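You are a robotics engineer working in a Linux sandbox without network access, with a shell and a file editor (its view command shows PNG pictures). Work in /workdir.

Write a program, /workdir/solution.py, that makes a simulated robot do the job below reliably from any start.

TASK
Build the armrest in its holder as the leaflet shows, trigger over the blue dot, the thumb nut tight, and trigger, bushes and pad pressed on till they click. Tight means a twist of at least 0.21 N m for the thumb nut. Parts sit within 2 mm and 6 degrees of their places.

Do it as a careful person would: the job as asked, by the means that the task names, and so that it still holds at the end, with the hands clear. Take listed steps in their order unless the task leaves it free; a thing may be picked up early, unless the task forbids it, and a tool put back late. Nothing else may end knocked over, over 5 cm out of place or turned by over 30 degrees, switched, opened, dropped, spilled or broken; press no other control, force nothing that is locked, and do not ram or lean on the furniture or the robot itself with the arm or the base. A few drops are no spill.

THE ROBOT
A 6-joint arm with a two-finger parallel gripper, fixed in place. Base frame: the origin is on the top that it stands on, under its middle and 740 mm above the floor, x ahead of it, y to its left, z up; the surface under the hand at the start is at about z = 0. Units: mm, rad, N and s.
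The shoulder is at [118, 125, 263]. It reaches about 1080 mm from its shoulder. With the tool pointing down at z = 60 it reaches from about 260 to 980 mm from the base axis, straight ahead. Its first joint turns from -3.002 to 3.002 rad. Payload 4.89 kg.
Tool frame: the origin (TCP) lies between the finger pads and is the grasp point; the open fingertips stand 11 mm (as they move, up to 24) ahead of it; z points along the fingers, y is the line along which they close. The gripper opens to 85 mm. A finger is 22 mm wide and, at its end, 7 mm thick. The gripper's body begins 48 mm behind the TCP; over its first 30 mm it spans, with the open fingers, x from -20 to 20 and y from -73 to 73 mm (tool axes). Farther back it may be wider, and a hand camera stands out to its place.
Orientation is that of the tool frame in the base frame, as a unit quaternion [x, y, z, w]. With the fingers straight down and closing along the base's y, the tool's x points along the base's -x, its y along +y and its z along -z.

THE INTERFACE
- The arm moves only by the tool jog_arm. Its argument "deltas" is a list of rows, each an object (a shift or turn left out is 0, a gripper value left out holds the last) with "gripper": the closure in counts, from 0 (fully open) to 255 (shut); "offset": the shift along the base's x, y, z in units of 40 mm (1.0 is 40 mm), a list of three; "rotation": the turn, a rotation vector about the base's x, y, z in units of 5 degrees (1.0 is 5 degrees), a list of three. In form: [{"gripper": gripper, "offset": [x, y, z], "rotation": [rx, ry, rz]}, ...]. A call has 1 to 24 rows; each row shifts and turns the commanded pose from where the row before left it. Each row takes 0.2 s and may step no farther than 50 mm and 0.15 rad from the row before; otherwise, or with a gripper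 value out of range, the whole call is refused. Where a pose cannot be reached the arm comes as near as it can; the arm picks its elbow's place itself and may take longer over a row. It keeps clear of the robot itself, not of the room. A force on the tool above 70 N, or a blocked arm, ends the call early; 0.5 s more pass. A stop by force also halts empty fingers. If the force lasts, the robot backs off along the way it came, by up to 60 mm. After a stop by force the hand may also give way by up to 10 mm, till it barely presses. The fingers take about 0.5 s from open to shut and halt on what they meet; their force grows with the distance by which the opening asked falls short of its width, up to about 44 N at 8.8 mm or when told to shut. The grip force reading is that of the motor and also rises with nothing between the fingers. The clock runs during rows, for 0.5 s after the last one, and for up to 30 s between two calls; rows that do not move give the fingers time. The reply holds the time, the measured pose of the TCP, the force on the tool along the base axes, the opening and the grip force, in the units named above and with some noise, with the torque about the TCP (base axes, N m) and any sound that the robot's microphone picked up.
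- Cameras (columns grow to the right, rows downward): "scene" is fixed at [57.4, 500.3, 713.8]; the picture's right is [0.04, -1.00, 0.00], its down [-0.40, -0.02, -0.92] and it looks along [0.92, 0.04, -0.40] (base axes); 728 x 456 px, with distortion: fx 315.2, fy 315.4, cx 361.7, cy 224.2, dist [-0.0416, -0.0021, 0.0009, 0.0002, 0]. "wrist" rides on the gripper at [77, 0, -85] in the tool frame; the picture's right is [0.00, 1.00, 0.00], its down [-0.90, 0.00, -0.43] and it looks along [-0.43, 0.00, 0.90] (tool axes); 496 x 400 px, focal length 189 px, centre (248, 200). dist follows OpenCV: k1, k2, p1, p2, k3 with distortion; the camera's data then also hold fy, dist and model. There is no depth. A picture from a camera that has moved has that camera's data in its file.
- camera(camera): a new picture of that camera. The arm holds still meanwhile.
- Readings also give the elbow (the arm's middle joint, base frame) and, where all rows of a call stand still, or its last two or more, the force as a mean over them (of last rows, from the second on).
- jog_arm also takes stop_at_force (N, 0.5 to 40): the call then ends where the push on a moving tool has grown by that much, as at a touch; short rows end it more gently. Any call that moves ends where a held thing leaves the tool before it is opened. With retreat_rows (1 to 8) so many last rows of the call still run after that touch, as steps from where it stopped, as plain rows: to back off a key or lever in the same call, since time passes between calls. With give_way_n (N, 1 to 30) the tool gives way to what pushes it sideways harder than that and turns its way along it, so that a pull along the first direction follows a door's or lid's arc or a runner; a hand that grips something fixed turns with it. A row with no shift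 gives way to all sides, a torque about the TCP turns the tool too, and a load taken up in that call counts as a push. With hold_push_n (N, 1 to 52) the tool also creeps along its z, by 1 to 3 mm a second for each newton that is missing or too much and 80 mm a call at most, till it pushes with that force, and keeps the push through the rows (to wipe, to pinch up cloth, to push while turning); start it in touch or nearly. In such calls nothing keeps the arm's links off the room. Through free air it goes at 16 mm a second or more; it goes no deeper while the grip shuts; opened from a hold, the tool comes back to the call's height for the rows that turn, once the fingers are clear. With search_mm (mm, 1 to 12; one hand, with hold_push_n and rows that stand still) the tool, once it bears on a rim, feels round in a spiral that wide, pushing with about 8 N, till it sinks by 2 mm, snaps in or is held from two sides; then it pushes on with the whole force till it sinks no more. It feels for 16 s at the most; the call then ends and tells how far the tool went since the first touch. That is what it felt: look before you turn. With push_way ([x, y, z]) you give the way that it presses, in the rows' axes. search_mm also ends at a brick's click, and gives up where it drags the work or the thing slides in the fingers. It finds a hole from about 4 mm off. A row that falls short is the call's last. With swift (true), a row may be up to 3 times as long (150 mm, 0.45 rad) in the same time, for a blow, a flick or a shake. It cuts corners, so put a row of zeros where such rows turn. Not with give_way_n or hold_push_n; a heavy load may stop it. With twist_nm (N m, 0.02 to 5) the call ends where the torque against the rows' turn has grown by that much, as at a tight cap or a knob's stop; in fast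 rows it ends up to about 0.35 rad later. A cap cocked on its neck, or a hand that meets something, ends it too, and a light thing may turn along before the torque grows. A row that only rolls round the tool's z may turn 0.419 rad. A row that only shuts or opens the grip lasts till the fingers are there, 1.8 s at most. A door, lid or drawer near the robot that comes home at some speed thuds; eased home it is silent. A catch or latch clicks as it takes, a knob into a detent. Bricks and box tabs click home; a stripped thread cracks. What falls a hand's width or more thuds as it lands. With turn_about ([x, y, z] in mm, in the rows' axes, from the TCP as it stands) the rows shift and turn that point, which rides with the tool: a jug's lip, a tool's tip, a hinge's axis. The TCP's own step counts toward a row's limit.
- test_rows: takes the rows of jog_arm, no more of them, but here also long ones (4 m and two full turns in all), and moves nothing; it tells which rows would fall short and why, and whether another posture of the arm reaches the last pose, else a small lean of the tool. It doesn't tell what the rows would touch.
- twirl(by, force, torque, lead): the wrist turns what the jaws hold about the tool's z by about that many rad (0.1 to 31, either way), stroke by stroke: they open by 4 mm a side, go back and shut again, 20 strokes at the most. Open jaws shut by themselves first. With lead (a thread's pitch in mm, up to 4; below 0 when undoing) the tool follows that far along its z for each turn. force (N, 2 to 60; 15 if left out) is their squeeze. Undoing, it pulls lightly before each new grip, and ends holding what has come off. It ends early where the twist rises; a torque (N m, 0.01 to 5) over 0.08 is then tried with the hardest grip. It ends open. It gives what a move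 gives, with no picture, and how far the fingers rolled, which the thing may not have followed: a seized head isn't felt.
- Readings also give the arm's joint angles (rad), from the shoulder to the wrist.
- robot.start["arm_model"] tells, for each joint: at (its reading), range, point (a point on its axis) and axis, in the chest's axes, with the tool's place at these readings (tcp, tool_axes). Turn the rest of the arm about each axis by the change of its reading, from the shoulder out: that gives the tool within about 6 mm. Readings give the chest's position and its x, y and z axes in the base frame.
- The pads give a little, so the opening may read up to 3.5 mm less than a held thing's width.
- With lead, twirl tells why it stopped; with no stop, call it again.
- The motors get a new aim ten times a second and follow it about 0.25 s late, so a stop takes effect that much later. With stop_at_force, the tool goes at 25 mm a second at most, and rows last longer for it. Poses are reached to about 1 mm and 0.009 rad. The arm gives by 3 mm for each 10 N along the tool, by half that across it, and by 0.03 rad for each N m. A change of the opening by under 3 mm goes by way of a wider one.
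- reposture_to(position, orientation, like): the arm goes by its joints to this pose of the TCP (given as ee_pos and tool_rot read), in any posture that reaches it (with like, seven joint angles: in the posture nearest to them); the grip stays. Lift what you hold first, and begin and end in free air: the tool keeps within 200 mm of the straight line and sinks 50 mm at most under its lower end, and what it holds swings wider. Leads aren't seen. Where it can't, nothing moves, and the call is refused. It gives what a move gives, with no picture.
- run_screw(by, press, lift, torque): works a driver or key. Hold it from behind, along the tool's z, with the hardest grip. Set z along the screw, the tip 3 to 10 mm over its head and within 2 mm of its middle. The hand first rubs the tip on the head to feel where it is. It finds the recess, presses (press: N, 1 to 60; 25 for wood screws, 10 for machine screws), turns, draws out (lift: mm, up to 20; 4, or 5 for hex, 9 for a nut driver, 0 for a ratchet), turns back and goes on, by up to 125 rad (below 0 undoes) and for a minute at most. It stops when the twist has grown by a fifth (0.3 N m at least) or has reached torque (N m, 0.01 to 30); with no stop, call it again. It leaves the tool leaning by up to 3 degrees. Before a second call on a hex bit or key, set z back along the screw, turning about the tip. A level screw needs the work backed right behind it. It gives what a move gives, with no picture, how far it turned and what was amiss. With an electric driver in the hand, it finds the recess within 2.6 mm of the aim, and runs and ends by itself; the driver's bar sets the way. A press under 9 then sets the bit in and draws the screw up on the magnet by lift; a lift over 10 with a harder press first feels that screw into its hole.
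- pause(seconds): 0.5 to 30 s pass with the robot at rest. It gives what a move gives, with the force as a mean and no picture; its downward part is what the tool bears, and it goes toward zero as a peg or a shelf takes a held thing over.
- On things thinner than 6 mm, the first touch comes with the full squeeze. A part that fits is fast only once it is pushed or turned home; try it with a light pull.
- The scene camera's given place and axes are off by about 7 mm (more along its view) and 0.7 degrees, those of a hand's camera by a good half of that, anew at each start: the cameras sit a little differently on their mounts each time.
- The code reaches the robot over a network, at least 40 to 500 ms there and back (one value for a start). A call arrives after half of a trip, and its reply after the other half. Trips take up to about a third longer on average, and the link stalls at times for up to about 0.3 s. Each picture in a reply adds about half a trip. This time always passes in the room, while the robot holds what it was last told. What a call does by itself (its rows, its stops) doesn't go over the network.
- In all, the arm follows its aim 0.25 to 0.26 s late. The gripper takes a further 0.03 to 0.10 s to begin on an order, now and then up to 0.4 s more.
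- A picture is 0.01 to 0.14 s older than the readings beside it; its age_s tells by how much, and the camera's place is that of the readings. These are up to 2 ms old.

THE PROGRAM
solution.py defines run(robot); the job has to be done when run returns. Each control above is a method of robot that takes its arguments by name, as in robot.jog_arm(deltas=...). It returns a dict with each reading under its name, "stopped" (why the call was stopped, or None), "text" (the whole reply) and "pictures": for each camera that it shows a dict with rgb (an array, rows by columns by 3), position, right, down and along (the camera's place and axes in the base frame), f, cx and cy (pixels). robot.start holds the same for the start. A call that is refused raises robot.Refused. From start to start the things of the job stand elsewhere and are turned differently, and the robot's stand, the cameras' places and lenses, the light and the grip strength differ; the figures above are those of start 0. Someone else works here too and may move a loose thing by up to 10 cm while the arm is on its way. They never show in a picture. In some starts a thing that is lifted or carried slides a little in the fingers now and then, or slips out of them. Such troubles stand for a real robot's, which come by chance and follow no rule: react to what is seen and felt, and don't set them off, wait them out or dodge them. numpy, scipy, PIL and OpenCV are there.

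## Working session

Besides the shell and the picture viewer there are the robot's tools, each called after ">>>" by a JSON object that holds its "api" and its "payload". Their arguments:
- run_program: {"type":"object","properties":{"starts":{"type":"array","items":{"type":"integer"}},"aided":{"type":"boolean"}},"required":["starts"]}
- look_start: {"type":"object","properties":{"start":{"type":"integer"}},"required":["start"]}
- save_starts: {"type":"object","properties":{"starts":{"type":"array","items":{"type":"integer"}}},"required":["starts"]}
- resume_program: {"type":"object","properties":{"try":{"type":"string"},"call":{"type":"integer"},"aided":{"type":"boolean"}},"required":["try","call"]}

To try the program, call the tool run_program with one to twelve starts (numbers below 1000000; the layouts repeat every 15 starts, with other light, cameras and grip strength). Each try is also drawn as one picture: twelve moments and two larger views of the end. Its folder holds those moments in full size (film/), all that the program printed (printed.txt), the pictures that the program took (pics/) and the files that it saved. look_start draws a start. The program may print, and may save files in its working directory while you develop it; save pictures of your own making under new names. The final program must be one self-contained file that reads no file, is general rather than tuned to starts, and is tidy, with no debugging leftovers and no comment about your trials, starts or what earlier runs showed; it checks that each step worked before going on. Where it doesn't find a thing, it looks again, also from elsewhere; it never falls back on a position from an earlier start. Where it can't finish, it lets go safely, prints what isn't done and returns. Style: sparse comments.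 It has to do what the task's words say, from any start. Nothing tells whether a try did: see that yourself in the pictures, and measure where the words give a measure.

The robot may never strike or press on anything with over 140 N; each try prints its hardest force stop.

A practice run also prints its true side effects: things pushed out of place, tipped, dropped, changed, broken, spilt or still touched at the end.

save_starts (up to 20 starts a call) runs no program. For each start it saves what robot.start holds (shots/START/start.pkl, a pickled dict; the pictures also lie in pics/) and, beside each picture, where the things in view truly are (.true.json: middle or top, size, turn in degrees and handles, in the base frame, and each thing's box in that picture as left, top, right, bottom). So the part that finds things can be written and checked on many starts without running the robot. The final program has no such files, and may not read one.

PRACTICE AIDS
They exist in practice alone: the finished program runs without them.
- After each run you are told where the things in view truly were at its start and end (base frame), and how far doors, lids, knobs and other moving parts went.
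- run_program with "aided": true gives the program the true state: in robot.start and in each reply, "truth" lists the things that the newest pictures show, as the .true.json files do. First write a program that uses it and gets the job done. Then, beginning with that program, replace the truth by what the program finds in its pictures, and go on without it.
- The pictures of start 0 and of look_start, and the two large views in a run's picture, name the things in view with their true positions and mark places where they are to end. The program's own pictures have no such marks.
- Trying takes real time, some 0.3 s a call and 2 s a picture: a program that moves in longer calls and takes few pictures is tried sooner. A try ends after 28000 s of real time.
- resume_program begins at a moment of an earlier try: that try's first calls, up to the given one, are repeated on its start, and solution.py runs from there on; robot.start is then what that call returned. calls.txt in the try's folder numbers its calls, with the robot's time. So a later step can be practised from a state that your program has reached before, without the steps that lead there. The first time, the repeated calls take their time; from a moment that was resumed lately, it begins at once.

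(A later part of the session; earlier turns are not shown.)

>>> {"api": "run_program", "payload": {"starts": [127,128,129,131,132,133,134,135,136,137,138,139]}}

```text
start 127: the program ran to its end; ended at 1029 s after 458 calls; force stops 0; side effects: none; picture: runs/038_start127/film.png
truly, at the start (base frame, mm): armrest column middle [819.0, -277.0, 72.0], turned -148.0 degrees; armrest sleeve middle [703.0, -420.0, 56.0], turned 156.0 degrees; ball plunger middle [217.0, -379.0, 20.0], turned -62.0 degrees; ball plunger middle [530.0, -364.0, 8.0], turned 13.0 degrees; glide ring middle [170.0, -260.0, 26.0], turned -180.0 degrees; swivel plate middle [428.0, -398.0, 9.0], turned 108.0 degrees; steel washer middle [350.0, -335.0, 25.0], turned -180.0 degrees; height trigger middle [398.0, -197.0, 22.0], turned 15.0 degrees; thumb nut middle [594.0, -312.0, 6.0], turned 109.0 degrees; pad bush middle [418.0, -256.0, 8.0], turned 164.0 degrees; pad bush middle [314.0, -227.0, 20.0], turned 57.0 degrees; soft arm pad middle [818.0, -118.0, 23.0], turned 46.0 degrees; leaflet middle [386.0, -597.0, 133.0], turned -178.0 degrees; small parts board middle [260.0, -340.0, 15.0], turned -180.0 degrees; sleeve board middle [809.0, -265.0, 19.0], turned -177.0 degrees
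truly, at the end (base frame, mm): armrest column middle [510.0, -240.0, 68.0], turned 180.0 degrees; armrest sleeve middle [534.0, -240.0, 113.0], turned 180.0 degrees; swivel plate middle [511.0, -241.0, 157.0], turned 179.0 degrees; height trigger middle [590.0, -241.0, 132.0], turned 180.0 degrees; soft arm pad middle [511.0, -241.0, 170.0], turned -1.0 degrees; sleeve board middle [809.0, -265.0, 19.0], turned -177.0 degrees; small parts board middle [260.0, -340.0, 15.0], turned -180.0 degrees
The armrest is built.

start 128: the program ran to its end; ended at 886 s after 486 calls; force stops 0; side effects: none; picture: runs/038_start128/film.png
truly, at the start (base frame, mm): armrest column middle [842.0, 360.0, 72.0], turned 50.0 degrees; armrest sleeve middle [880.0, 251.0, 68.0], turned -145.0 degrees; ball plunger middle [364.0, -259.0, 8.0], turned 115.0 degrees; ball plunger middle [587.0, -155.0, 8.0], turned 115.0 degrees; glide ring middle [323.0, -153.0, 26.0], turned -130.0 degrees; swivel plate middle [650.0, 19.0, 9.0], turned -61.0 degrees; steel washer middle [495.0, -62.0, 25.0], turned -130.0 degrees; height trigger middle [277.0, -33.0, 22.0], turned 30.0 degrees; thumb nut middle [406.0, 92.0, 6.0], turned -102.0 degrees; pad bush middle [363.0, -121.0, 23.0], turned -119.0 degrees; pad bush middle [411.0, -283.0, 16.0], turned -7.0 degrees; soft arm pad middle [672.0, 366.0, 21.0], turned 52.0 degrees; sleeve board middle [773.0, 264.0, 19.0], turned -122.0 degrees
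truly, at the end (base frame, mm): armrest column middle [530.0, 120.0, 68.0], turned 46.0 degrees; armrest sleeve middle [547.0, 137.0, 113.0], turned -134.0 degrees; soft arm pad middle [531.0, 120.0, 170.0], turned 45.0 degrees; sleeve board middle [773.0, 264.0, 19.0], turned -122.0 degrees; small parts board middle [442.0, -135.0, 15.0], turned -130.0 degrees; leaflet middle [799.0, -150.0, 133.0], turned -133.0 degrees
The armrest is built.

start 129: the program ran to its end; ended at 984 s after 493 calls; force stops 0; side effects: none; picture: runs/038_start129/film.png
truly, at the start (base frame, mm): armrest column middle [856.0, -43.0, 60.0], turned -119.0 degrees; armrest sleeve middle [1052.0, -147.0, 68.0], turned 137.0 degrees; ball plunger middle [643.0, 117.0, 20.0], turned -17.0 degrees; ball plunger middle [712.0, -19.0, 8.0], turned 14.0 degrees; glide ring middle [473.0, 124.0, 26.0], turned 167.0 degrees; swivel plate middle [437.0, -58.0, 21.0], turned 137.0 degrees; steel washer middle [632.0, 11.0, 25.0], turned 167.0 degrees; height trigger middle [769.0, -22.0, 22.0], turned 165.0 degrees; thumb nut middle [556.0, -24.0, 18.0], turned 69.0 degrees; pad bush middle [862.0, 18.0, 16.0], turned -151.0 degrees; pad bush middle [630.0, -193.0, 8.0], turned -133.0 degrees; soft arm pad middle [1035.0, 149.0, 15.0], turned -166.0 degrees; small parts board middle [543.0, 26.0, 15.0], turned 167.0 degrees
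truly, at the end (base frame, mm): armrest column middle [810.0, 60.0, 68.0], turned -179.0 degrees; armrest sleeve middle [833.0, 60.0, 113.0], turned -179.0 degrees; swivel plate middle [810.0, 59.0, 157.0], turned -179.0 degrees; soft arm pad middle [810.0, 59.0, 170.0], turned -179.0 degrees; small parts board middle [543.0, 26.0, 15.0], turned 167.0 degrees; sleeve board middle [1044.0, -84.0, 19.0], turned -172.0 degrees; leaflet middle [810.0, -329.0, 133.0], turned 180.0 degrees
Setback: the arm pad slipped out of the fingers.
The armrest is built.

start 131: the program ran to its end; ended at 970 s after 486 calls; force stops 0; side effects: none; picture: runs/038_start131/film.png
truly, at the start (base frame, mm): armrest column middle [420.0, 49.0, 72.0], turned 140.0 degrees; armrest sleeve middle [451.0, -192.0, 56.0], turned 54.0 degrees; ball plunger middle [220.0, -475.0, 8.0], turned 88.0 degrees; ball plunger middle [458.0, -687.0, 20.0], turned -52.0 degrees; glide ring middle [328.0, -662.0, 26.0], turned -89.0 degrees; swivel plate middle [513.0, -475.0, 21.0], turned 120.0 degrees; steel washer middle [398.0, -481.0, 25.0], turned -89.0 degrees; height trigger middle [362.0, -329.0, 22.0], turned -16.0 degrees; thumb nut middle [417.0, -737.0, 6.0], turned -152.0 degrees; pad bush middle [283.0, -625.0, 15.0], turned -16.0 degrees; pad bush middle [294.0, -401.0, 16.0], turned -53.0 degrees; soft arm pad middle [312.0, 42.0, 27.0], turned -86.0 degrees; small parts board middle [405.0, -571.0, 15.0], turned -89.0 degrees
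truly, at the end (base frame, mm): soft arm pad middle [291.0, -340.0, 170.0], turned 90.0 degrees; small parts board middle [406.0, -571.0, 15.0], turned -89.0 degrees
The armrest is built.

start 132: the program ran to its end; ended at 1888 s after 560 calls; force stops 0; side effects: none; picture: runs/038_start132/film.png
truly, at the start (base frame, mm): armrest column middle [1097.0, 166.0, 72.0], turned 85.0 degrees; armrest sleeve middle [810.0, 91.0, 56.0], turned 55.0 degrees; ball plunger middle [555.0, -21.0, 20.0], turned -61.0 degrees; glide ring middle [497.0, 172.0, 26.0], turned 178.0 degrees; swivel plate middle [660.0, 268.0, 9.0], turned -60.0 degrees; steel washer middle [674.0, 91.0, 25.0], turned 178.0 degrees; height trigger middle [612.0, 138.0, 34.0], turned -180.0 degrees; pad bush middle [494.0, 296.0, 8.0], turned -73.0 degrees; pad bush middle [505.0, 224.0, 8.0], turned 172.0 degrees; soft arm pad middle [1038.0, 311.0, 21.0], turned -163.0 degrees; small parts board middle [584.0, 89.0, 15.0], turned 178.0 degrees; grease tin middle [370.0, -180.0, 36.0], turned 180.0 degrees; leaflet middle [717.0, -147.0, 133.0], turned -180.0 degrees
truly, at the end (base frame, mm): armrest column middle [1097.0, 166.0, 72.0], turned 85.0 degrees; armrest sleeve middle [810.0, 91.0, 56.0], turned 55.0 degrees; ball plunger middle [555.0, -21.0, 20.0], turned -61.0 degrees; glide ring middle [497.0, 172.0, 26.0], turned 178.0 degrees; swivel plate middle [660.0, 268.0, 9.0], turned -60.0 degrees; steel washer middle [674.0, 91.0, 25.0], turned 178.0 degrees; height trigger middle [612.0, 138.0, 34.0], turned -180.0 degrees; thumb nut middle [897.0, 84.0, 6.0], turned 6.0 degrees; pad bush middle [494.0, 296.0, 8.0], turned -73.0 degrees; pad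 bush middle [505.0, 224.0, 8.0], turned 172.0 degrees; soft arm pad middle [535.0, 457.0, 15.0], turned -160.0 degrees; sleeve board middle [1066.0, 165.0, 19.0], turned -177.0 degrees; small parts board middle [584.0, 89.0, 15.0], turned 178.0 degrees
Setback: the column is not where it was.
Setback: the column is not to be found.
Setback: the column is not to be found.
Setback: the column is not to be found.
Setback: the column is not to be found.
Stopped: the column is not to be found. Not built in: column, sleeve, trigger, ball plunger, ball plunger, glide ring, swivel plate, washer, thumb nut, pad bush, pad bush, arm pad

start 133: the program ran to its end; ended at 1305 s after 578 calls; force stops 0; side effects: none; picture: runs/038_start133/film.png
truly, at the start (base frame, mm): armrest column middle [803.0, 78.0, 60.0], turned -130.0 degrees; armrest sleeve middle [1121.0, 136.0, 68.0], turned -78.0 degrees; ball plunger middle [547.0, 75.0, 20.0], turned 171.0 degrees; ball plunger middle [626.0, 79.0, 20.0], turned -110.0 degrees; glide ring middle [499.0, 214.0, 26.0], turned 175.0 degrees; swivel plate middle [911.0, 49.0, 9.0], turned 83.0 degrees; steel washer middle [672.0, 124.0, 25.0], turned 175.0 degrees; height trigger middle [450.0, 231.0, 22.0], turned 37.0 degrees; thumb nut middle [910.0, 212.0, 12.0], turned -33.0 degrees; pad bush middle [734.0, 180.0, 8.0], turned -121.0 degrees; pad bush middle [576.0, 263.0, 8.0], turned -104.0 degrees; soft arm pad middle [811.0, 331.0, 19.0], turned -178.0 degrees; grease tin middle [420.0, -130.0, 36.0], turned 180.0 degrees
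truly, at the end (base frame, mm): armrest column middle [860.0, 260.0, 68.0], turned -180.0 degrees; armrest sleeve middle [884.0, 260.0, 113.0], turned -179.0 degrees; soft arm pad middle [860.0, 260.0, 170.0], turned -180.0 degrees; sleeve board middle [1122.0, 214.0, 19.0], turned -180.0 degrees; small parts board middle [582.0, 127.0, 15.0], turned 175.0 degrees; leaflet middle [860.0, -129.0, 133.0], turned 180.0 degrees
Setback: the ball plunger slipped out of the fingers.
Setback: the arm pad slipped out of the fingers.
The armrest is built.

start 134: the program ran to its end; ended at 957 s after 463 calls; force stops 0; side effects: none; picture: runs/038_start134/film.png
truly, at the start (base frame, mm): armrest column middle [1120.0, 115.0, 72.0], turned 75.0 degrees; armrest sleeve middle [1098.0, -95.0, 68.0], turned 95.0 degrees; glide ring middle [446.0, 56.0, 26.0], turned 179.0 degrees; swivel plate middle [532.0, -101.0, 33.0], turned 179.0 degrees; steel washer middle [624.0, -24.0, 25.0], turned 179.0 degrees; height trigger middle [888.0, -77.0, 22.0], turned -151.0 degrees; thumb nut middle [508.0, -175.0, 6.0], turned 162.0 degrees; pad bush middle [578.0, 137.0, 8.0], turned -136.0 degrees; pad bush middle [577.0, -161.0, 8.0], turned 18.0 degrees; soft arm pad middle [1005.0, 125.0, 26.0], turned -114.0 degrees; small parts board middle [534.0, -26.0, 15.0], turned 179.0 degrees
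truly, at the end (base frame, mm): armrest column middle [810.0, 60.0, 68.0], turned 0.0 degrees; armrest sleeve middle [833.0, 60.0, 113.0], turned -179.0 degrees; soft arm pad middle [809.0, 60.0, 170.0], turned -179.0 degrees; sleeve board middle [1070.0, 10.0, 19.0], turned -179.0 degrees; small parts board middle [534.0, -27.0, 15.0], turned 178.0 degrees; leaflet middle [685.0, -310.0, 133.0], turned -179.0 degrees
The armrest is built.

start 135: the program ran to its end; ended at 1326 s after 692 calls; force stops 0; side effects: none; picture: runs/038_start135/film.png
truly, at the start (base frame, mm): armrest column middle [901.0, -75.0, 60.0], turned 26.0 degrees; armrest sleeve middle [1112.0, 74.0, 68.0], turned -68.0 degrees; ball plunger middle [732.0, 157.0, 8.0], turned 80.0 degrees; ball plunger middle [724.0, 32.0, 20.0], turned -9.0 degrees; glide ring middle [504.0, 111.0, 26.0], turned -176.0 degrees; swivel plate middle [722.0, -80.0, 17.0], turned -176.0 degrees; steel washer middle [689.0, 49.0, 25.0], turned -176.0 degrees; height trigger middle [603.0, 164.0, 22.0], turned -91.0 degrees; thumb nut middle [731.0, 216.0, 13.0], turned -147.0 degrees; pad bush middle [498.0, -84.0, 20.0], turned -13.0 degrees; pad bush middle [687.0, 221.0, 8.0], turned 150.0 degrees; soft arm pad middle [909.0, 195.0, 24.0], turned -75.0 degrees; small parts board middle [600.0, 38.0, 15.0], turned -176.0 degrees
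truly, at the end (base frame, mm): armrest column middle [810.0, 160.0, 68.0], turned -1.0 degrees; armrest sleeve middle [833.0, 160.0, 113.0], turned 179.0 degrees; swivel plate middle [810.0, 160.0, 157.0], turned 178.0 degrees; soft arm pad middle [810.0, 160.0, 170.0], turned -2.0 degrees; small parts board middle [600.0, 38.0, 15.0], turned -176.0 degrees; sleeve board middle [1048.0, 109.0, 19.0], turned -175.0 degrees; leaflet middle [788.0, -231.0, 133.0], turned -180.0 degrees
Setback: the thumb nut does not catch.
The armrest is built.

start 136: the program ran to its end; ended at 907 s after 464 calls; force stops 0; side effects: none; picture: runs/038_start136/film.png
truly, at the start (base frame, mm): armrest column middle [865.0, -39.0, 60.0], turned 6.0 degrees; armrest sleeve middle [1067.0, 175.0, 56.0], turned 171.0 degrees; ball plunger middle [691.0, -123.0, 8.0], turned -6.0 degrees; ball plunger middle [462.0, 156.0, 8.0], turned -121.0 degrees; glide ring middle [480.0, 95.0, 26.0], turned -180.0 degrees; swivel plate middle [394.0, 15.0, 16.0], turned 154.0 degrees; steel washer middle [660.0, 20.0, 25.0], turned -180.0 degrees; height trigger middle [720.0, 35.0, 8.0], turned 80.0 degrees; thumb nut middle [573.0, 150.0, 6.0], turned -124.0 degrees; pad bush middle [497.0, -91.0, 20.0], turned -38.0 degrees; pad bush middle [720.0, -72.0, 8.0], turned 115.0 degrees; soft arm pad middle [1080.0, -23.0, 27.0], turned -61.0 degrees; small parts board middle [570.0, 15.0, 15.0], turned -180.0 degrees
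truly, at the end (base frame, mm): armrest column middle [810.0, 110.0, 68.0], turned 0.0 degrees; armrest sleeve middle [834.0, 110.0, 113.0], turned -180.0 degrees; swivel plate middle [810.0, 110.0, 157.0], turned 179.0 degrees; soft arm pad middle [810.0, 110.0, 170.0], turned -1.0 degrees; sleeve board middle [1019.0, 17.0, 19.0], turned -179.0 degrees; small parts board middle [570.0, 15.0, 15.0], turned -180.0 degrees; leaflet middle [824.0, -258.0, 133.0], turned -179.0 degrees
The armrest is built.

start 137: the program ran to its end; ended at 1157 s after 552 calls; force stops 0; side effects: none; picture: runs/038_start137/film.png
truly, at the start (base frame, mm): armrest column middle [810.0, 75.0, 11.0], turned 86.0 degrees; armrest sleeve middle [908.0, 149.0, 69.0], turned -158.0 degrees; ball plunger middle [718.0, 108.0, 8.0], turned 42.0 degrees; ball plunger middle [684.0, 202.0, 8.0], turned -35.0 degrees; glide ring middle [448.0, 93.0, 26.0], turned -171.0 degrees; swivel plate middle [790.0, -83.0, 9.0], turned -173.0 degrees; steel washer middle [637.0, 48.0, 25.0], turned -171.0 degrees; height trigger middle [545.0, -54.0, 34.0], turned -23.0 degrees; thumb nut middle [754.0, 153.0, 14.0], turned 81.0 degrees; pad bush middle [488.0, 211.0, 8.0], turned -2.0 degrees; pad bush middle [730.0, 45.0, 8.0], turned -127.0 degrees; soft arm pad middle [1077.0, 294.0, 23.0], turned -41.0 degrees; small parts board middle [549.0, 28.0, 15.0], turned -171.0 degrees; grease tin middle [370.0, -230.0, 36.0], turned 180.0 degrees
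truly, at the end (base frame, mm): armrest column middle [810.0, 160.0, 68.0], turned 0.0 degrees; armrest sleeve middle [834.0, 160.0, 113.0], turned -180.0 degrees; soft arm pad middle [810.0, 161.0, 170.0], turned 1.0 degrees; sleeve board middle [1030.0, 151.0, 19.0], turned 177.0 degrees; small parts board middle [549.0, 28.0, 15.0], turned -171.0 degrees; leaflet middle [897.0, -230.0, 133.0], turned -179.0 degrees
The armrest is built.

start 138: the program ran to its end; ended at 1261 s after 631 calls; force stops 0; side effects: none; picture: runs/038_start138/film.png
truly, at the start (base frame, mm): armrest column middle [770.0, 138.0, 72.0], turned 152.0 degrees; armrest sleeve middle [930.0, 196.0, 68.0], turned 66.0 degrees; ball plunger middle [547.0, 99.0, 16.0], turned 140.0 degrees; ball plunger middle [491.0, 96.0, 16.0], turned 115.0 degrees; glide ring middle [329.0, -139.0, 26.0], turned -140.0 degrees; swivel plate middle [586.0, 56.0, 9.0], turned -141.0 degrees; steel washer middle [515.0, -81.0, 25.0], turned -140.0 degrees; height trigger middle [574.0, 259.0, 22.0], turned -82.0 degrees; thumb nut middle [563.0, -145.0, 18.0], turned 145.0 degrees; pad bush middle [394.0, -269.0, 20.0], turned 29.0 degrees; pad bush middle [213.0, -125.0, 8.0], turned 49.0 degrees; soft arm pad middle [709.0, 329.0, 23.0], turned 170.0 degrees; small parts board middle [449.0, -143.0, 15.0], turned -140.0 degrees; leaflet middle [751.0, -197.0, 133.0], turned -135.0 degrees
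truly, at the end (base frame, mm): armrest column middle [530.0, 120.0, 68.0], turned -135.0 degrees; armrest sleeve middle [547.0, 136.0, 113.0], turned -135.0 degrees; swivel plate middle [531.0, 119.0, 157.0], turned -136.0 degrees; height trigger middle [587.0, 176.0, 132.0], turned 45.0 degrees; soft arm pad middle [531.0, 119.0, 170.0], turned -135.0 degrees; sleeve board middle [834.0, 234.0, 19.0], turned -124.0 degrees; small parts board middle [449.0, -143.0, 15.0], turned -140.0 degrees
Setback: the hand cannot get at the ball plunger.
The armrest is built.

start 139: the program ran to its end; ended at 1148 s after 576 calls; force stops 0; side effects: none; picture: runs/038_start139/film.png
truly, at the start (base frame, mm): armrest column middle [820.0, -634.0, 60.0], turned -104.0 degrees; armrest sleeve middle [681.0, -459.0, 56.0], turned -2.0 degrees; ball plunger middle [361.0, -244.0, 8.0], turned 72.0 degrees; ball plunger middle [598.0, -179.0, 20.0], turned -82.0 degrees; glide ring middle [528.0, -72.0, 26.0], turned 139.0 degrees; swivel plate middle [648.0, -78.0, 15.0], turned -61.0 degrees; steel washer middle [615.0, -247.0, 25.0], turned 139.0 degrees; height trigger middle [464.0, -184.0, 34.0], turned -172.0 degrees; thumb nut middle [856.0, -390.0, 6.0], turned 85.0 degrees; pad bush middle [556.0, -511.0, 8.0], turned 120.0 degrees; pad bush middle [547.0, -171.0, 20.0], turned 129.0 degrees; soft arm pad middle [1012.0, -412.0, 23.0], turned 69.0 degrees; small parts board middle [543.0, -192.0, 15.0], turned 139.0 degrees; leaflet middle [430.0, -588.0, 133.0], turned 133.0 degrees
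truly, at the end (base frame, mm): armrest column middle [757.0, -389.0, 68.0], turned -45.0 degrees; armrest sleeve middle [773.0, -405.0, 113.0], turned 135.0 degrees; soft arm pad middle [756.0, -389.0, 170.0], turned 133.0 degrees; leaflet middle [430.0, -588.0, 133.0], turned 133.0 degrees; sleeve board middle [962.0, -572.0, 19.0], turned 143.0 degrees; small parts board middle [543.0, -192.0, 15.0], turned 139.0 degrees
The armrest is built.
```

```bash
cd /workdir; cp solution.py dev/final_038.py; cp -r src src_038; cmp solution.py runs/038_start139/solution.py && echo same; ls runs/038_start139/film; python3 - <<'E'
import cv2,numpy as np,glob
ims=[]
for n in [127,128,129,131,132,133,134,135,136,137,138,139]:
    im=cv2.imread(f'runs/038_start{n}/film.png')[600:,:]
    a=cv2.resize(im,(800,250),interpolation=cv2.INTER_AREA); cv2.putText(a,str(n),(5,25),0,0.9,(0,255,255),2); ims.append(a)
cv2.imwrite('v/a.png',np.vstack([np.hstack(ims[i:i+2]) for i in range(0,12,2)]))
E
```

```text
same
00_0s.png
01_23s.png
02_95s.png
03_128s.png
04_198s.png
05_251s.png
06_350s.png
07_440s.png
08_610s.png
09_755s.png
10_1068s.png
11_1148s.png
```

View /workdir/v/a.png

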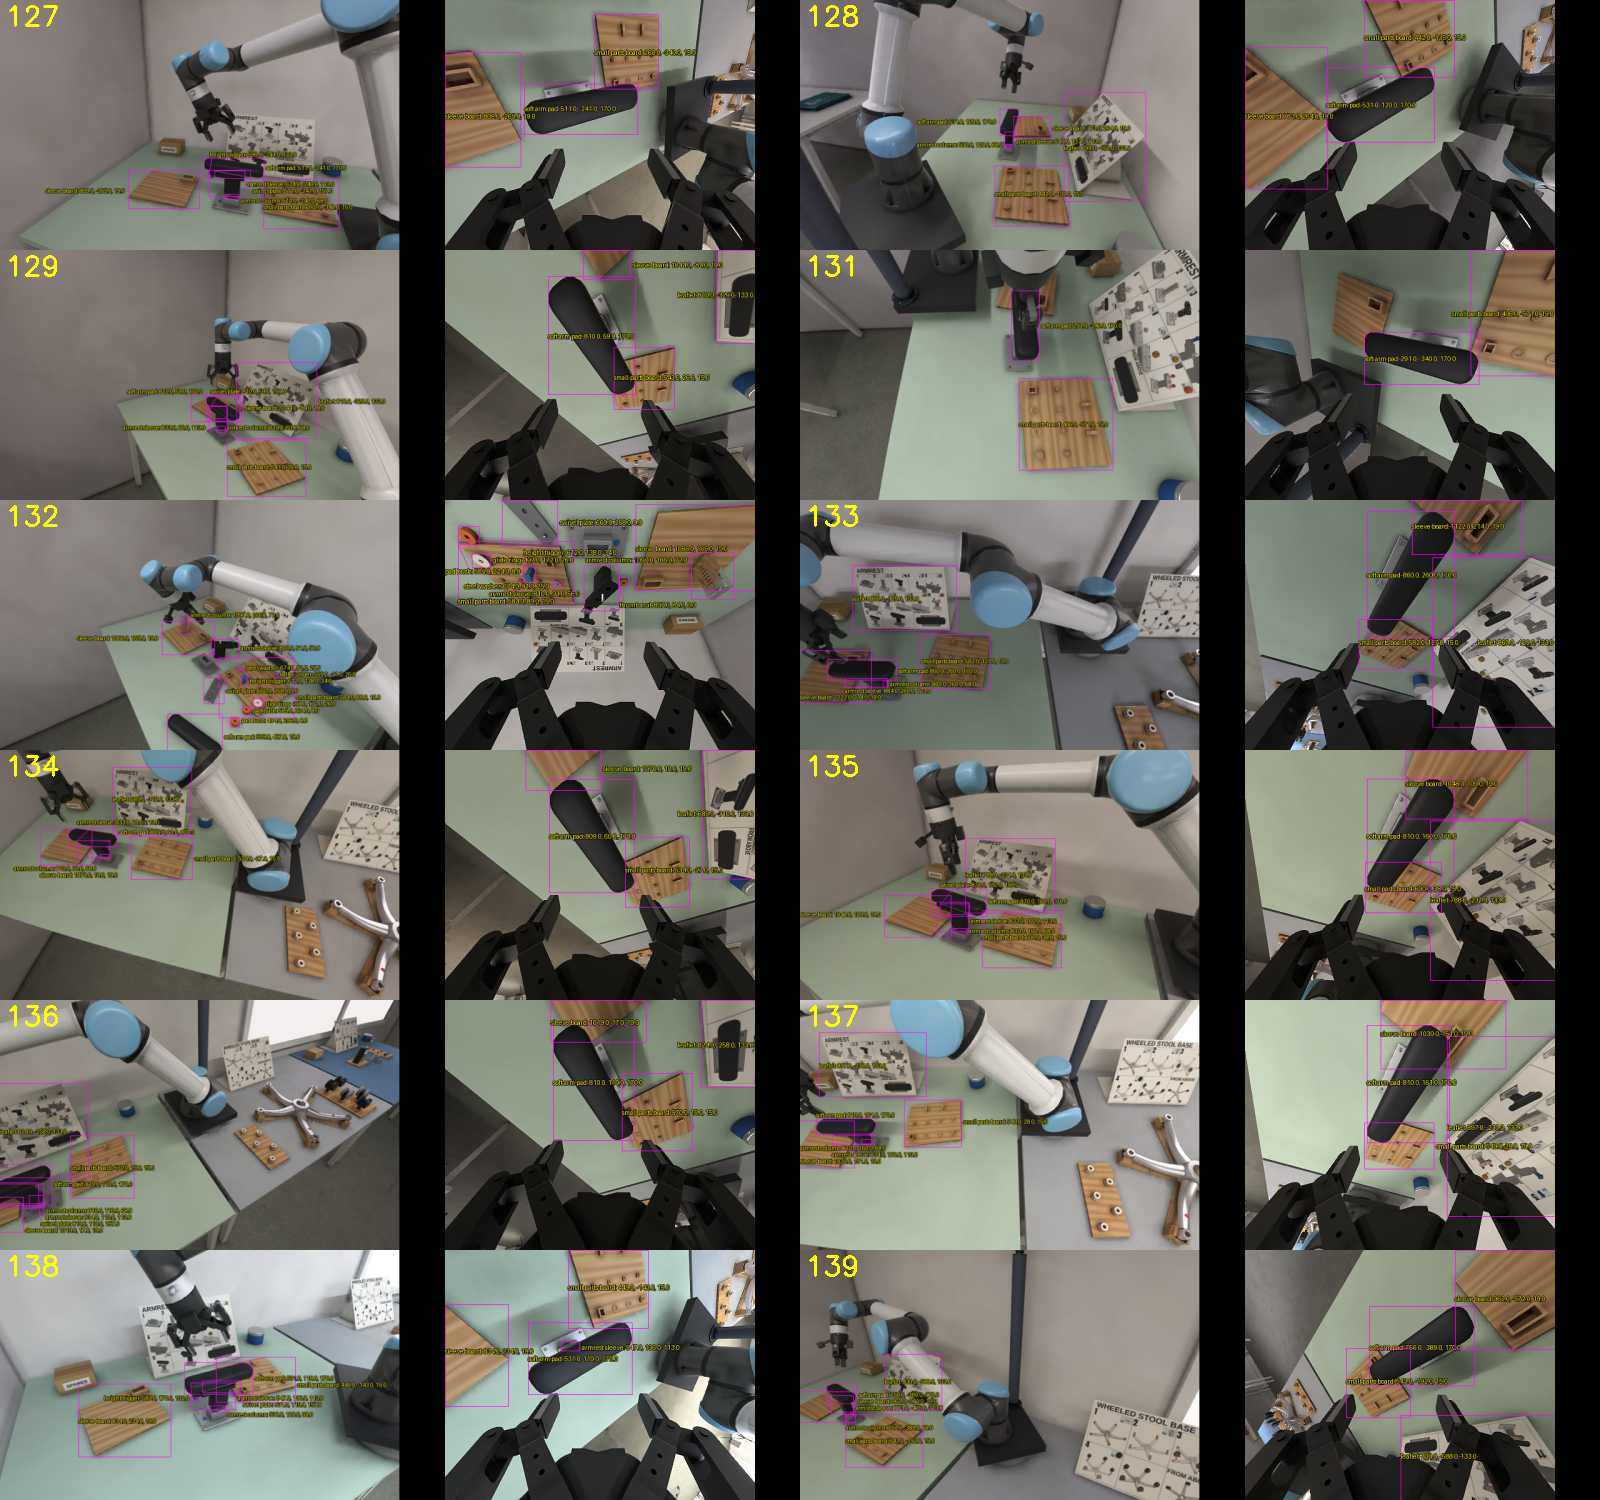

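View /workdir/runs/038_start132/film.png

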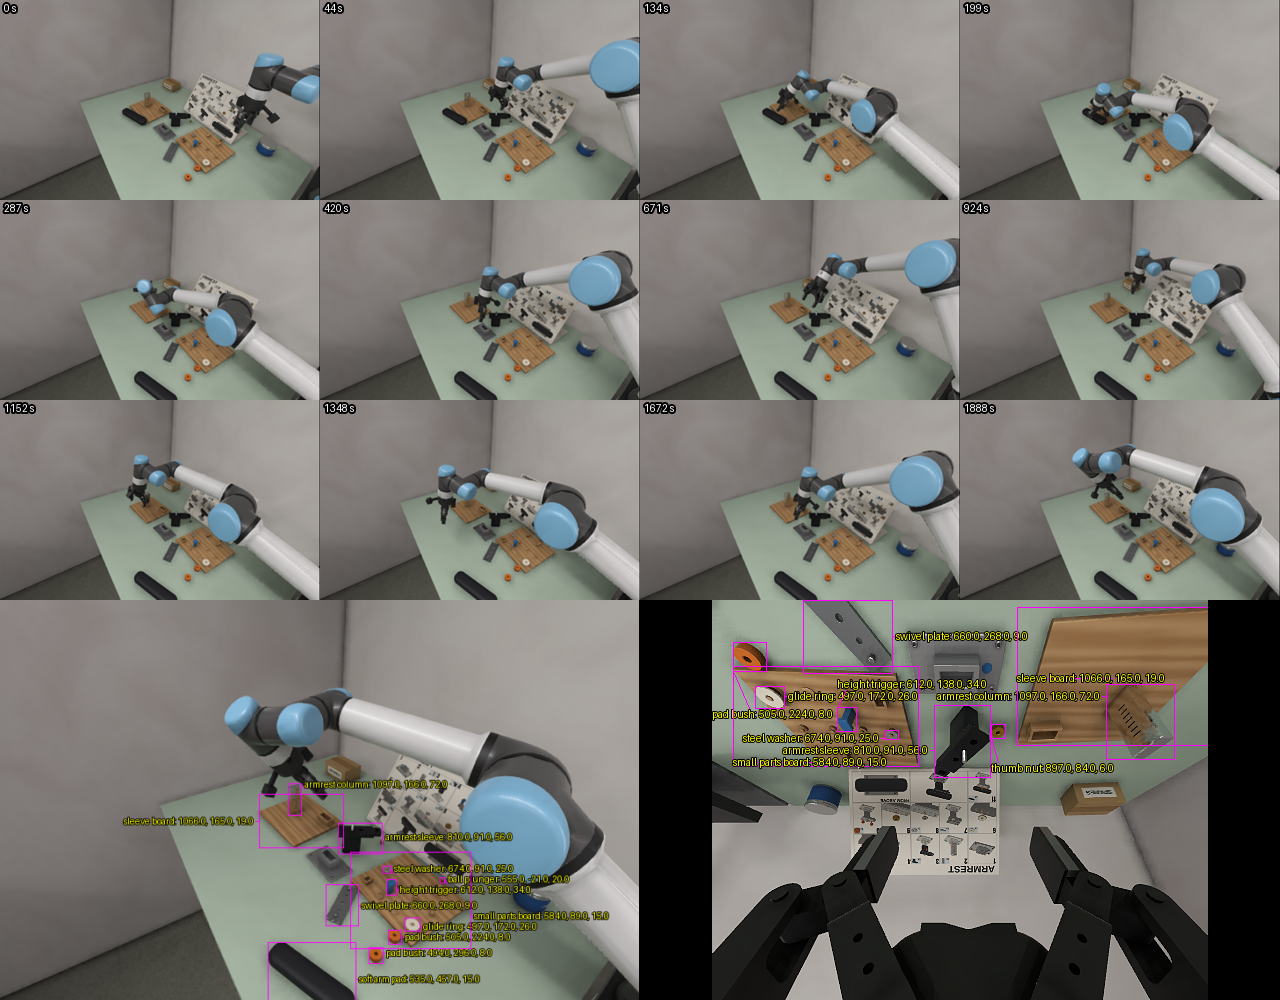

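```bash
cd /workdir; sed -n 1,400p src/e_find.py | grep -n "" | sed -n 95,400p | cut -d: -f2-; grep -n camera runs/038_start132/calls.txt | cut -d: -f2 | awk '{printf "%s(%s) ",$1,$2}' | cut -c1-1500
```

```text
class Evidence:
    """What some pictures say for a thing of one colour, leaving out the given pixels."""

    def __init__(self, colour, views, masks):
        self.layers = []
        for view, mask in zip(views, masks):
            values = np.array(LIKENESS[colour], np.float32)[view.colours]
            values = cv2.GaussianBlur(np.where(mask, np.minimum(values, 0) * (view.colours == 0), values), (0, 0), 0.7)
            shown = (view.hand == 0).astype(np.float32)
            lens = np.array([[view.f, 0, view.centre[0]], [0, view.f, view.centre[1]], [0, 0, 1]])
            self.layers.append((lens @ inverse(view.camera)[:3], cv2.merge([values * shown, shown])))

    def at(self, points):
        """A value from -1 to 1 for each point, with near pictures counting most."""
        count = points.size // 3
        flat = np.resize(points.astype(np.float32), (count // 256 + 1, 256, 3))
        total = np.zeros(flat.shape[:2] + (2,), np.float32)
        for matrix, image in self.layers:
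            u, v, depth = cv2.split(cv2.transform(flat, matrix))
            scale = 1 / np.maximum(depth, 20)
            share = np.minimum(1.5, 300 * scale) * (depth > 20)
            total += cv2.remap(image, u * scale, v * scale, cv2.INTER_LINEAR) * cv2.merge([share, share])
        return (total[..., 0] / (total[..., 1] + 0.4)).ravel()[:count].reshape(points.shape[:-1])


class Probe:
    """Points of a thing that must show its colour, and for some kinds points round it that must not."""

    def __init__(self, kind, T, count=45):
        thing = Thing(kind, T)
        low, high = thing.corners.min(0), thing.corners.max(0)
        steps = np.clip(np.sqrt(count * (high - low)[:2] / (high - low)[1::-1]).round(), 3, 20).astype(int)
        places = np.array(list(itertools.product(*[a + (b - a) * (np.arange(n) + 0.5) / n
                                                   for a, b, n in zip(low, high, steps)])))
        places = places + 0.7 * (places - (low + high)[:2] / 2) / steps
        bottom, top = thing.span(places)
        hit = top > bottom
        mirrors = kind.colour in ("steel", "wood", "paper")
        shares = [1.0] if mirrors else [0.2, 0.5] if kind is PLUNGER else [0.15, 1.0]
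        inside = apply(inverse(T), np.vstack([np.column_stack([places[hit], (1 - k) * bottom[hit] + k * top[hit]])
                                              for k in shares]))
        around = np.zeros((0, 3))
        if kind in (RING, WASHER):
            inside = inside[norm(inside[:, :2]) > 4.5]
            around = at_height(circle(kind.shape.high[0] + 5, count=12), kind.shape.middle[2])
        if kind is LEAFLET:
            around = np.array([[x, -108, 0] for x in range(-200, 201, 40)]
                              + [[x, y, 1.7 * (y + 96)] for x in (-225, 225) for y in (-96, -85, -74, -63)])
        share = 0.7 if len(around) else 1.0
        self.points = np.vstack([inside, around])
        self.weights = np.r_[np.full(len(inside), share / len(inside)), np.full(len(around), share - 1) / len(around)]

    def score(self, evidence, places, R):
        return evidence.at(places[:, None] + self.points @ np.swapaxes(R, -1, -2)) @ self.weights


def floors(room, kind, spots):
    """The spots at each height at which a thing of this kind might lie."""
    if kind not in PARTS:
        return spots
    tops = np.max([0 * spots[:, 2]] + [thing.span(spots)[1] for thing in room.things if thing.built_in], 0)
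    on_armrest = (spots + tops[:, None] * Z)[tops > 0]
    return np.concatenate([spots + Z * lift for lift in (0, BOARD_TOP, PEG_TOP)] + [on_armrest])


def rough_poses(kind, evidence, room, centre, radius):
    """Poses from a lattice that suit the colours best, as (score, pose, probe)."""
    found, table = [], room.table
    alike = kind.reversible or kind in TWO_FACED
    for rest in (rest for rest in kind.rests if not alike or rest[2, 2] > -0.99):
        probe, extent = Probe(kind, rest), np.ptp(apply(rest, kind.shape.corners), axis=0)
        spots = table.grid(np.clip(0.25 * extent[:2].min(), 4, 30))
        near = (norm(spots[:, :2] - centre[:2]) < radius) & ((norm(spots) < 1300) | (kind not in PARTS))
        spots = floors(room, kind, spots[near])
        lying = apply(rest, probe.points)
        values = evidence.at(spots + Z * np.median(lying[norm(lying[:, :2]) < 0.4 * extent[:2].max(), 2]))
        if kind in (RING, WASHER):
            spots = spots[values > -0.6]
            values = np.concatenate([probe.score(evidence, some + rest[:3, 3], rest[:3, :3])
                                     for some in np.array_split(spots, 1 + len(spots) // 5000)])
        best = np.argsort(-values)[:250 if extent.max() < 60 else 500]
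        spots = spots[best[values[best] > -0.1]]
        upright = abs(rest[2, 2]) > 0.99
        half = (kind.symmetry == 2 or kind in TWO_WAY) and upright or alike and abs(rest[2, 2]) < 0.01
        yaws = range(0, 180 if half else 360, 10 if extent.max() > 60 else 30) if kind.symmetry or not upright else [0]
        for yaw in yaws if len(spots) else []:
            T = pose(R=table.pose[:3, :3] @ turn(Z * yaw * DEG)) @ rest
            scores = probe.score(evidence, spots + T[:3, 3], T[:3, :3])
            if kind is LEAFLET:
                scores -= table.inset(spots[:, None] + apply(T, kind.shape.corners)).min(1) < -30
            found += [(scores[k], shifted(T, spots[k]), probe) for k in np.argsort(-scores)[:25]]
    return sorted(found, key=lambda entry: -entry[0])


def slanted_poses(kind, evidence, near):
    """The same at any slant round one place, for a part that lies across other things."""
    shape, rng, size, margin = kind.shape, np.random.default_rng(0), 81, 25
    step, cells = shape.radius / 18, np.moveaxis(np.indices([size] * 3), 0, -1)
    grid = near + step * (cells - size // 2)
    values = np.where(grid[..., 2] > -step, evidence.at(grid), -1).astype(np.float32)
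    points = rng.uniform(shape.low, shape.high, (3000, 3))
    points = points[shape.contains(points)][:90]
    core, strides, inner = points.mean(0), np.array([size * size, size, 1]), np.s_[margin:-margin:2]
    spots = cells[inner, inner, inner].reshape(-1, 3) @ strides
    spots = spots[np.argsort(-ndimage.gaussian_filter(values, 2.5).ravel()[spots])[:150]]
    found = []
    for R in Rotation.from_quat(rng.standard_normal((3000 if kind.symmetry else 300, 4))).as_matrix():
        offsets = np.round((points - core) @ R.T / step).clip(-margin, margin).astype(int) @ strides
        scores = values.ravel()[spots[:, None] + offsets].mean(1)
        found.append((scores.max(), pose(grid.reshape(-1, 3)[spots[scores.argmax()]] - R @ core, R)))
    return [(score, T, Probe(kind, T)) for score, T in sorted(found, key=lambda entry: -entry[0])[:60]]


def perched_poses(base, known, centre, radius):
    """Poses in which the washer could rest on a thing, flat or leaning on what stands there."""
    corner = base.corners.min(0) - 30
    cells = np.moveaxis(np.indices(np.ptp(base.corners, axis=0)[:2].astype(int) + 60), 0, -1)
    places = cells.reshape(-1, 2) + corner[:2]
    ground = np.max([np.where(low < base.middle[2] + 20, high, 0).clip(0)
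                     for low, high in (thing.span(places) for thing in known)], 0)
    spots = np.flatnonzero((base.span(places)[1] > 0) & (norm(places - centre[:2]) < radius)
                           & (cells.sum(2).ravel() % 2 == 0))
    face, found = at_height(np.vstack([circle(11.5, count=20), circle(8.5, count=14), circle(5.5, count=8)]), 0), []
    for tilt, heading in [(0, 0)] + list(itertools.product(range(12, 75, 12), range(0, 360, 15))):
        R = turn(Z * heading * DEG) @ turn(Y * tilt * DEG)
        points = face @ R.T
        heights = ground[spots[:, None] + np.round(points[:, :2]).astype(int) @ [cells.shape[1], 1]] - points[:, 2]
        borne = (heights > heights.max(1, keepdims=True) - 2.5) @ (points[:, :2] @ circle(1, count=8).T > -1.5)
        found.append(np.tile(pose(R=R), (borne.all(1).sum(), 1, 1)))
        found[-1][:, :3, 3] = np.column_stack([places[spots], heights.max(1)])[borne.all(1)]
    return np.concatenate(found)


def wedged_poses(holder, count=6000):
    """Random poses of the column part way into the holder's socket."""
    rng, poses = np.random.default_rng(0), np.tile(np.eye(4), (count, 1, 1))
    poses[:, :3, :3] = Rotation.from_rotvec(rng.normal(0, [6, 6, 2], (count, 3)) * DEG).as_matrix()
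    poses[:, :3, 3] = rng.normal(Z * SOCKET_TOP, 1, (count, 3)) - poses[:, :3, 2] * rng.uniform(0, 32, (count, 1))
    return holder.pose @ poses


class Edges:
    """The edges in a picture that no known thing explains."""

    def __init__(self, view, known):
        dx, dy = (cv2.Sobel(view.smooth, cv2.CV_32F, *order) / 8 for order in [(1, 0), (0, 1)])
        doubled = np.dstack([(dx * dx - dy * dy).sum(2), 2 * (dx * dy).sum(2)])
        explained = view.hand.copy()
        for thing in known:
            index, points = edge_points(thing, view, known)
            ends = points[:, None] + [[-2], [2]] * (thing.shape.tangents[index] @ thing.pose[:3, :3].T)[:, None]
            cv2.polylines(explained, np.round(view.project(ends)).astype(np.int32), False, 1, 2)
        self.view, self.free = view, np.float32(explained == 0)
        strength = np.clip(np.sqrt(norm(doubled) / (view.smooth.mean(2) + 10)) / 1.3 - 0.2, 0, 1) * self.free
        self.image = cv2.GaussianBlur((unit(doubled) * strength[..., None]).astype(np.float32), (0, 0), 1.2)
        self.image[[0, -1]] = self.image[:, [0, -1]] = 0

    def along(self, points, tangents):
        """How well edges run along the tangents at these points, all in the camera's frame."""
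        flat = points[..., :2] / np.maximum(points[..., 2:], 5)
        u, v = np.moveaxis(tangents[..., :2] - flat * tangents[..., 2:], -1, 0)
        cosine, sine = np.moveaxis(sample(self.image, self.view.centre + self.view.f * flat), -1, 0)
        return (cosine * (v * v - u * u) - sine * 2 * u * v) / (np.hypot(u, v) + 1e-6)

    def scores(self, shape, poses):
        """For many poses at once, how well a shape's edges lie along these."""
        some, scores = np.s_[::1 + len(shape.points) // 100], []
        for T in np.array_split(inverse(self.view.camera) @ poses, 1 + len(poses) // 2000):
            points, tangents, n1, n2 = (v[some] @ np.swapaxes(T[:, :3, :3], 1, 2)
                                        for v in (shape.points, shape.tangents, shape.n1, shape.n2))
            points += T[:, None, :3, 3]
            front1, front2 = (np.einsum("ijk,ijk->ij", points, n) < 0 for n in (n1, n2))
            shown = (front1 != front2) | shape.sharp[some] & front1
            scores.append((self.along(points, tangents) * shown) @ shape.weights[some])
        return np.concatenate(scores)

    def lines(self):
        """The rays through both ends of each long straight edge."""
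        view = self.view
        found = cv2.createLineSegmentDetector().detect(np.ascontiguousarray(view.rgb[..., 1]))[0]
        ends = np.zeros((1, 2, 2)) if found is None else found.reshape(-1, 2, 2)
        free = sample(self.free, np.linspace(ends[:, 0], ends[:, 1], 9, axis=1)).mean(1)
        ends = ends[(free > 0.5) & (norm(ends[:, 0] - ends[:, 1]) > 16)]
        return np.dstack([ends - view.centre, np.full((len(ends), 2), view.f)]) @ view.camera[:3, :3].T


def straight_edges(pictures, centre, radius, count=25):
    """Both ends of the straight edges in space, up to the column's length, that the pictures bear out best."""
    found = [np.zeros((0, 2, 3))]
    for one, other in itertools.permutations(pictures, 2):
        planes = np.cross(other.lines[:, 0], other.lines[:, 1])
        depths = planes @ (other.view.eye - one.view.eye) / (one.lines @ planes.T + 1e-9)
        found.append((one.view.eye + depths.swapaxes(1, 2)[..., None] * one.lines[:, None]).reshape(-1, 2, 3))
    ends = np.concatenate(found)
    length, middle = norm(ends[:, 1] - ends[:, 0]), ends.mean(1)
    ends = ends[(length > 40) & (length < 130) & (ends[..., 2] > -3).all(1) & (ends[..., 2] < 170).all(1)
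                & (norm((middle - centre)[:, :2]) < radius + 40) & (norm(middle) < 1300)][:20000]
    if not len(ends):
        return []
    lines = [apply(inverse(edges.view.camera), np.linspace(ends[:, 0], ends[:, 1], 24, axis=1)) for edges in pictures]
    scores = sum(edges.along(line, line[:, -1:] - line[:, :1]).mean(1) for edges, line in zip(pictures, lines))
    scores, best = scores * norm(ends[:, 1] - ends[:, 0]), []
    while len(best) < count and scores.max() > 0:
        best.append(ends[scores.argmax()])
        scores[line_distance(ends, *best[-1]).max(1) < 4] = 0
    return best


def column_poses_along(edges):
    """Poses in which one of the column's long edges runs along one of these."""
    corner, poses = pose([-22, -9.6, -60]), [np.zeros((0, 4, 4))]
    rolls = np.array([pose(R=turn(Z * roll * DEG)) @ corner for roll in range(0, 360, 10)])
    for (a, b), side, share in itertools.product(edges, (1, -1), (-1, -0.5, 0, 0.5, 1)):
        middle = (a + b) / 2 + share * unit(b - a) * (120 - norm(b - a)) / 2
        poses.append(pose(middle, turn_between(Z, side * unit(b - a))) @ rolls)
    poses = np.concatenate(poses)
    return poses[(poses[:, 2, :3] @ COLUMN.shape.corners.T).min(1) + poses[:, 2, 3] > -4]


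def polish(kind, T, probe, evidence, slanted):
    """Nudges a pose to where the colours fit best. Of parts that rest on a floor, only low ones are taken to tilt."""
    rng, middle, extent = np.random.default_rng(0), probe.points.mean(0), np.ptp(apply(T, kind.shape.corners), axis=0)
    reach, loose = np.clip(0.1 * kind.shape.radius, 2, 14), kind in PARTS
    tilt = 8 * DEG * (slanted or loose and extent[2] < 1.4 * extent[:2].min())
    mean, sigma, centre = np.zeros(6), np.array([reach, reach, 4 * loose, tilt, tilt, 7 * DEG]), apply(T, middle)
    for _ in range(7):
        steps = mean + sigma * rng.standard_normal((90, 6))
        turns = Rotation.from_rotvec(steps[:, 3:]).as_matrix() @ T[:3, :3]
        scores = probe.score(evidence, centre + steps[:, :3] - turns @ middle, turns)
        elite = steps[np.argsort(0.05 * norm(steps[:, 3:5]) - scores)[:12]]
        mean, sigma = elite.mean(0), 0.3 * sigma + 0.8 * elite.std(0)
    return shifted(turned(T, mean[3:], centre), mean[:3])


def best_views(views, thing, count):
    worth = [view.shows(view.project(thing.corners)).mean() / norm(view.eye - thing.middle) for view in views]
    return [views[k] for k in np.argsort(worth)[::-1][:count] if worth[k] > 0]


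def reaches_for(thing, views):
    """How far to look for edges in each round of a fit, in pixels."""
    scale = np.mean([view.f / norm(view.eye - thing.middle) for view in views] or [0])
    first = np.clip(scale * (40 if thing.kind is LEAFLET else 10 if thing.shape.radius > 80 else 4), 3, 12)
    return tuple(np.round(2 * np.geomspace(first, 2, 3 + (first > 5))) / 2)


def ball_vote(thing, views, others):
    """From -1 to 1: whether a plunger's ends show as they should, the ball grey and the other end brass."""
    votes, weights = [0], [1e-6]
    for view, (z, side) in itertools.product(views, [(12.8, 1), (0, -1)]):
        points = apply(thing.pose, at_height(circle(1.3, count=8), z))
        (warm, shown), ray = seen_at(view, view.warm, points), view.eye - points[0]
        hidden = any(other.hides(points, view.eye).any() for other in in_front(thing, view, others))
        if shown.all() and not hidden and side * thing.up @ unit(ray) > 0.15:
            votes.append(side * (1 - 2 * warm.mean()))
            weights.append(side * thing.up @ unit(ray) / (ray @ ray))
    return np.average(votes, weights=weights)


class Finder:
    """Searches some pictures for one thing after another."""

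    def __init__(self, views, room, ignore=()):
        self.views, self.room, self.known = views, room, []
        self.beyond = [off_table(view, room.table) for view in views]
        self.taken = [np.zeros_like(mask) for mask in self.beyond]
        self.boards = [np.zeros_like(mask) for mask in self.beyond]
        self.evidence = functools.lru_cache(1)(self.gather)
        for thing in [room.stand] + room.things:
            if thing not in ignore:
                self.explain(thing)

    def explain(self, thing):
        """Marks the pixels that a known thing accounts for."""
        self.known.append(thing)
        alike = (np.array(LIKENESS[thing.kind.colour]) > 0) | (thing.kind in BYSTANDERS + [STAND])
        for view, mask in zip(self.views, self.boards if thing.kind in BOARDS else self.taken):
            mask |= silhouette(view, thing) & alike[view.colours]
        self.evidence.cache_clear()

    def gather(self, colour):
        grey = colour in ("black", "steel", "white", "tin")
        return Evidence(colour, self.views, [taken | beyond & grey | board & (colour == "wood") for taken, beyond, board
                                             in zip(self.taken, self.beyond, self.boards)])

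    def unlikely(self, thing):
        """A penalty for a thing that floats, or is sunk into something."""
        points = apply(thing.pose, thing.shape.points)
        gaps = np.min([points[:, 2]] + [other.distance(points).clip(0 if thing.kind is COLUMN and other.kind is HOLDER
                                                                    else -25) for other in self.known], 0)
        sunk = np.mean(gaps < -1.5) * (thing.kind in (RING, WASHER)) + 0.3 * (points[:, 2].min() < -12)
        return (np.clip(0.03 * (abs(gaps.min()) - 4), 0, 0.3) + sunk) * (thing.kind in PARTS)

    def judge(self, kind, T):
        """Fits a thing to the edges, from a first guess, and returns it with its merit."""
        thing = Thing(kind, T)
        near = best_views(self.views, thing, 6)
        reaches = reaches_for(thing, near)
        if kind in PARTS:
            support = fit_lying(thing, near, reaches, self.known)
        else:
            fit([thing], near, reaches, LEVEL, self.known)
            support = edge_support(thing, near, self.known)
3(3.5) 5(7.5) 7(11.3) 9(16.2) 12(24.8) 14(29.2) 16(34.3) 18(38.4) 20(44.5) 22(47.3) 24(50.4) 26(56.4) 28(59.4) 30(91.9) 32(97.3) 34(100.9) 37(110.0) 39(116.9) 41(122.1) 43(127.0) 46(134.8) 48(141.3) 50(145.9) 52(149.7) 54(153.9) 56(159.7) 58(165.7) 61(178.5) 63(184.0) 65(188.9) 67(192.1) 70(199.0) 81(217.8) 88(231.6) 91(239.6) 94(253.9) 96(258.0) 99(269.1) 101(272.7) 103(276.3) 105(281.3) 108(288.9) 110(296.2) 112(300.3) 114(314.0) 117(322.0) 119(332.8) 121(336.3) 124(352.8) 126(356.9) 128(360.5) 130(364.9) 132(367.4) 134(370.8) 136(376.6) 139(384.5) 142(398.1) 144(402.4) 146(420.3) 148(425.4) 150(436.6) 153(445.0) 156(467.7) 158(470.3) 160(473.8) 162(477.0) 164(482.9) 166(487.5) 168(492.0) 170(495.7) 172(501.1) 174(505.1) 176(509.5) 178(513.4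) 182(528.5) 184(534.1) 187(545.6) 190(553.5) 193(568.1) 195(572.4) 197(591.4) 199(597.4) 201(608.2) 203(612.0) 205(633.6) 207(639.6) 209(651.6) 211(655.9) 214(674.0) 216(679.8) 218(683.5) 220(689.1) 223(697.0) 226(710.6) 228(715.0) 230(729.1) 232(735.1) 234(747.0) 236(750.6) 239(767.8) 241(771.2) 243(775.4) 245(777.9) 247(780.8) 250(789.1) 252(797.1) 255(804.9) 257(812.3) 259(817.1) 261(830.8) 263(836.9) 265(847.5) 268(855.9) 271(876.0) 273(879.0) 275(882.2) 277(887.1) 279(891.8) 281(895.4) 283(899.1) 285(902.8) 287(908.9) 289(911.9) 291(917.4) 293(920.6) 295(924.1) 298(934.2) 300(947.4) 303(955.8) 305(963.8) 307(968.0) 309(983.9) 311(989.8) 313(999.2) 315(1005.4) 318(1028.8) 320(1034.1) 322(1038.6) 324(1045.1) 327(1052.8) 329(1059.4) 3
```

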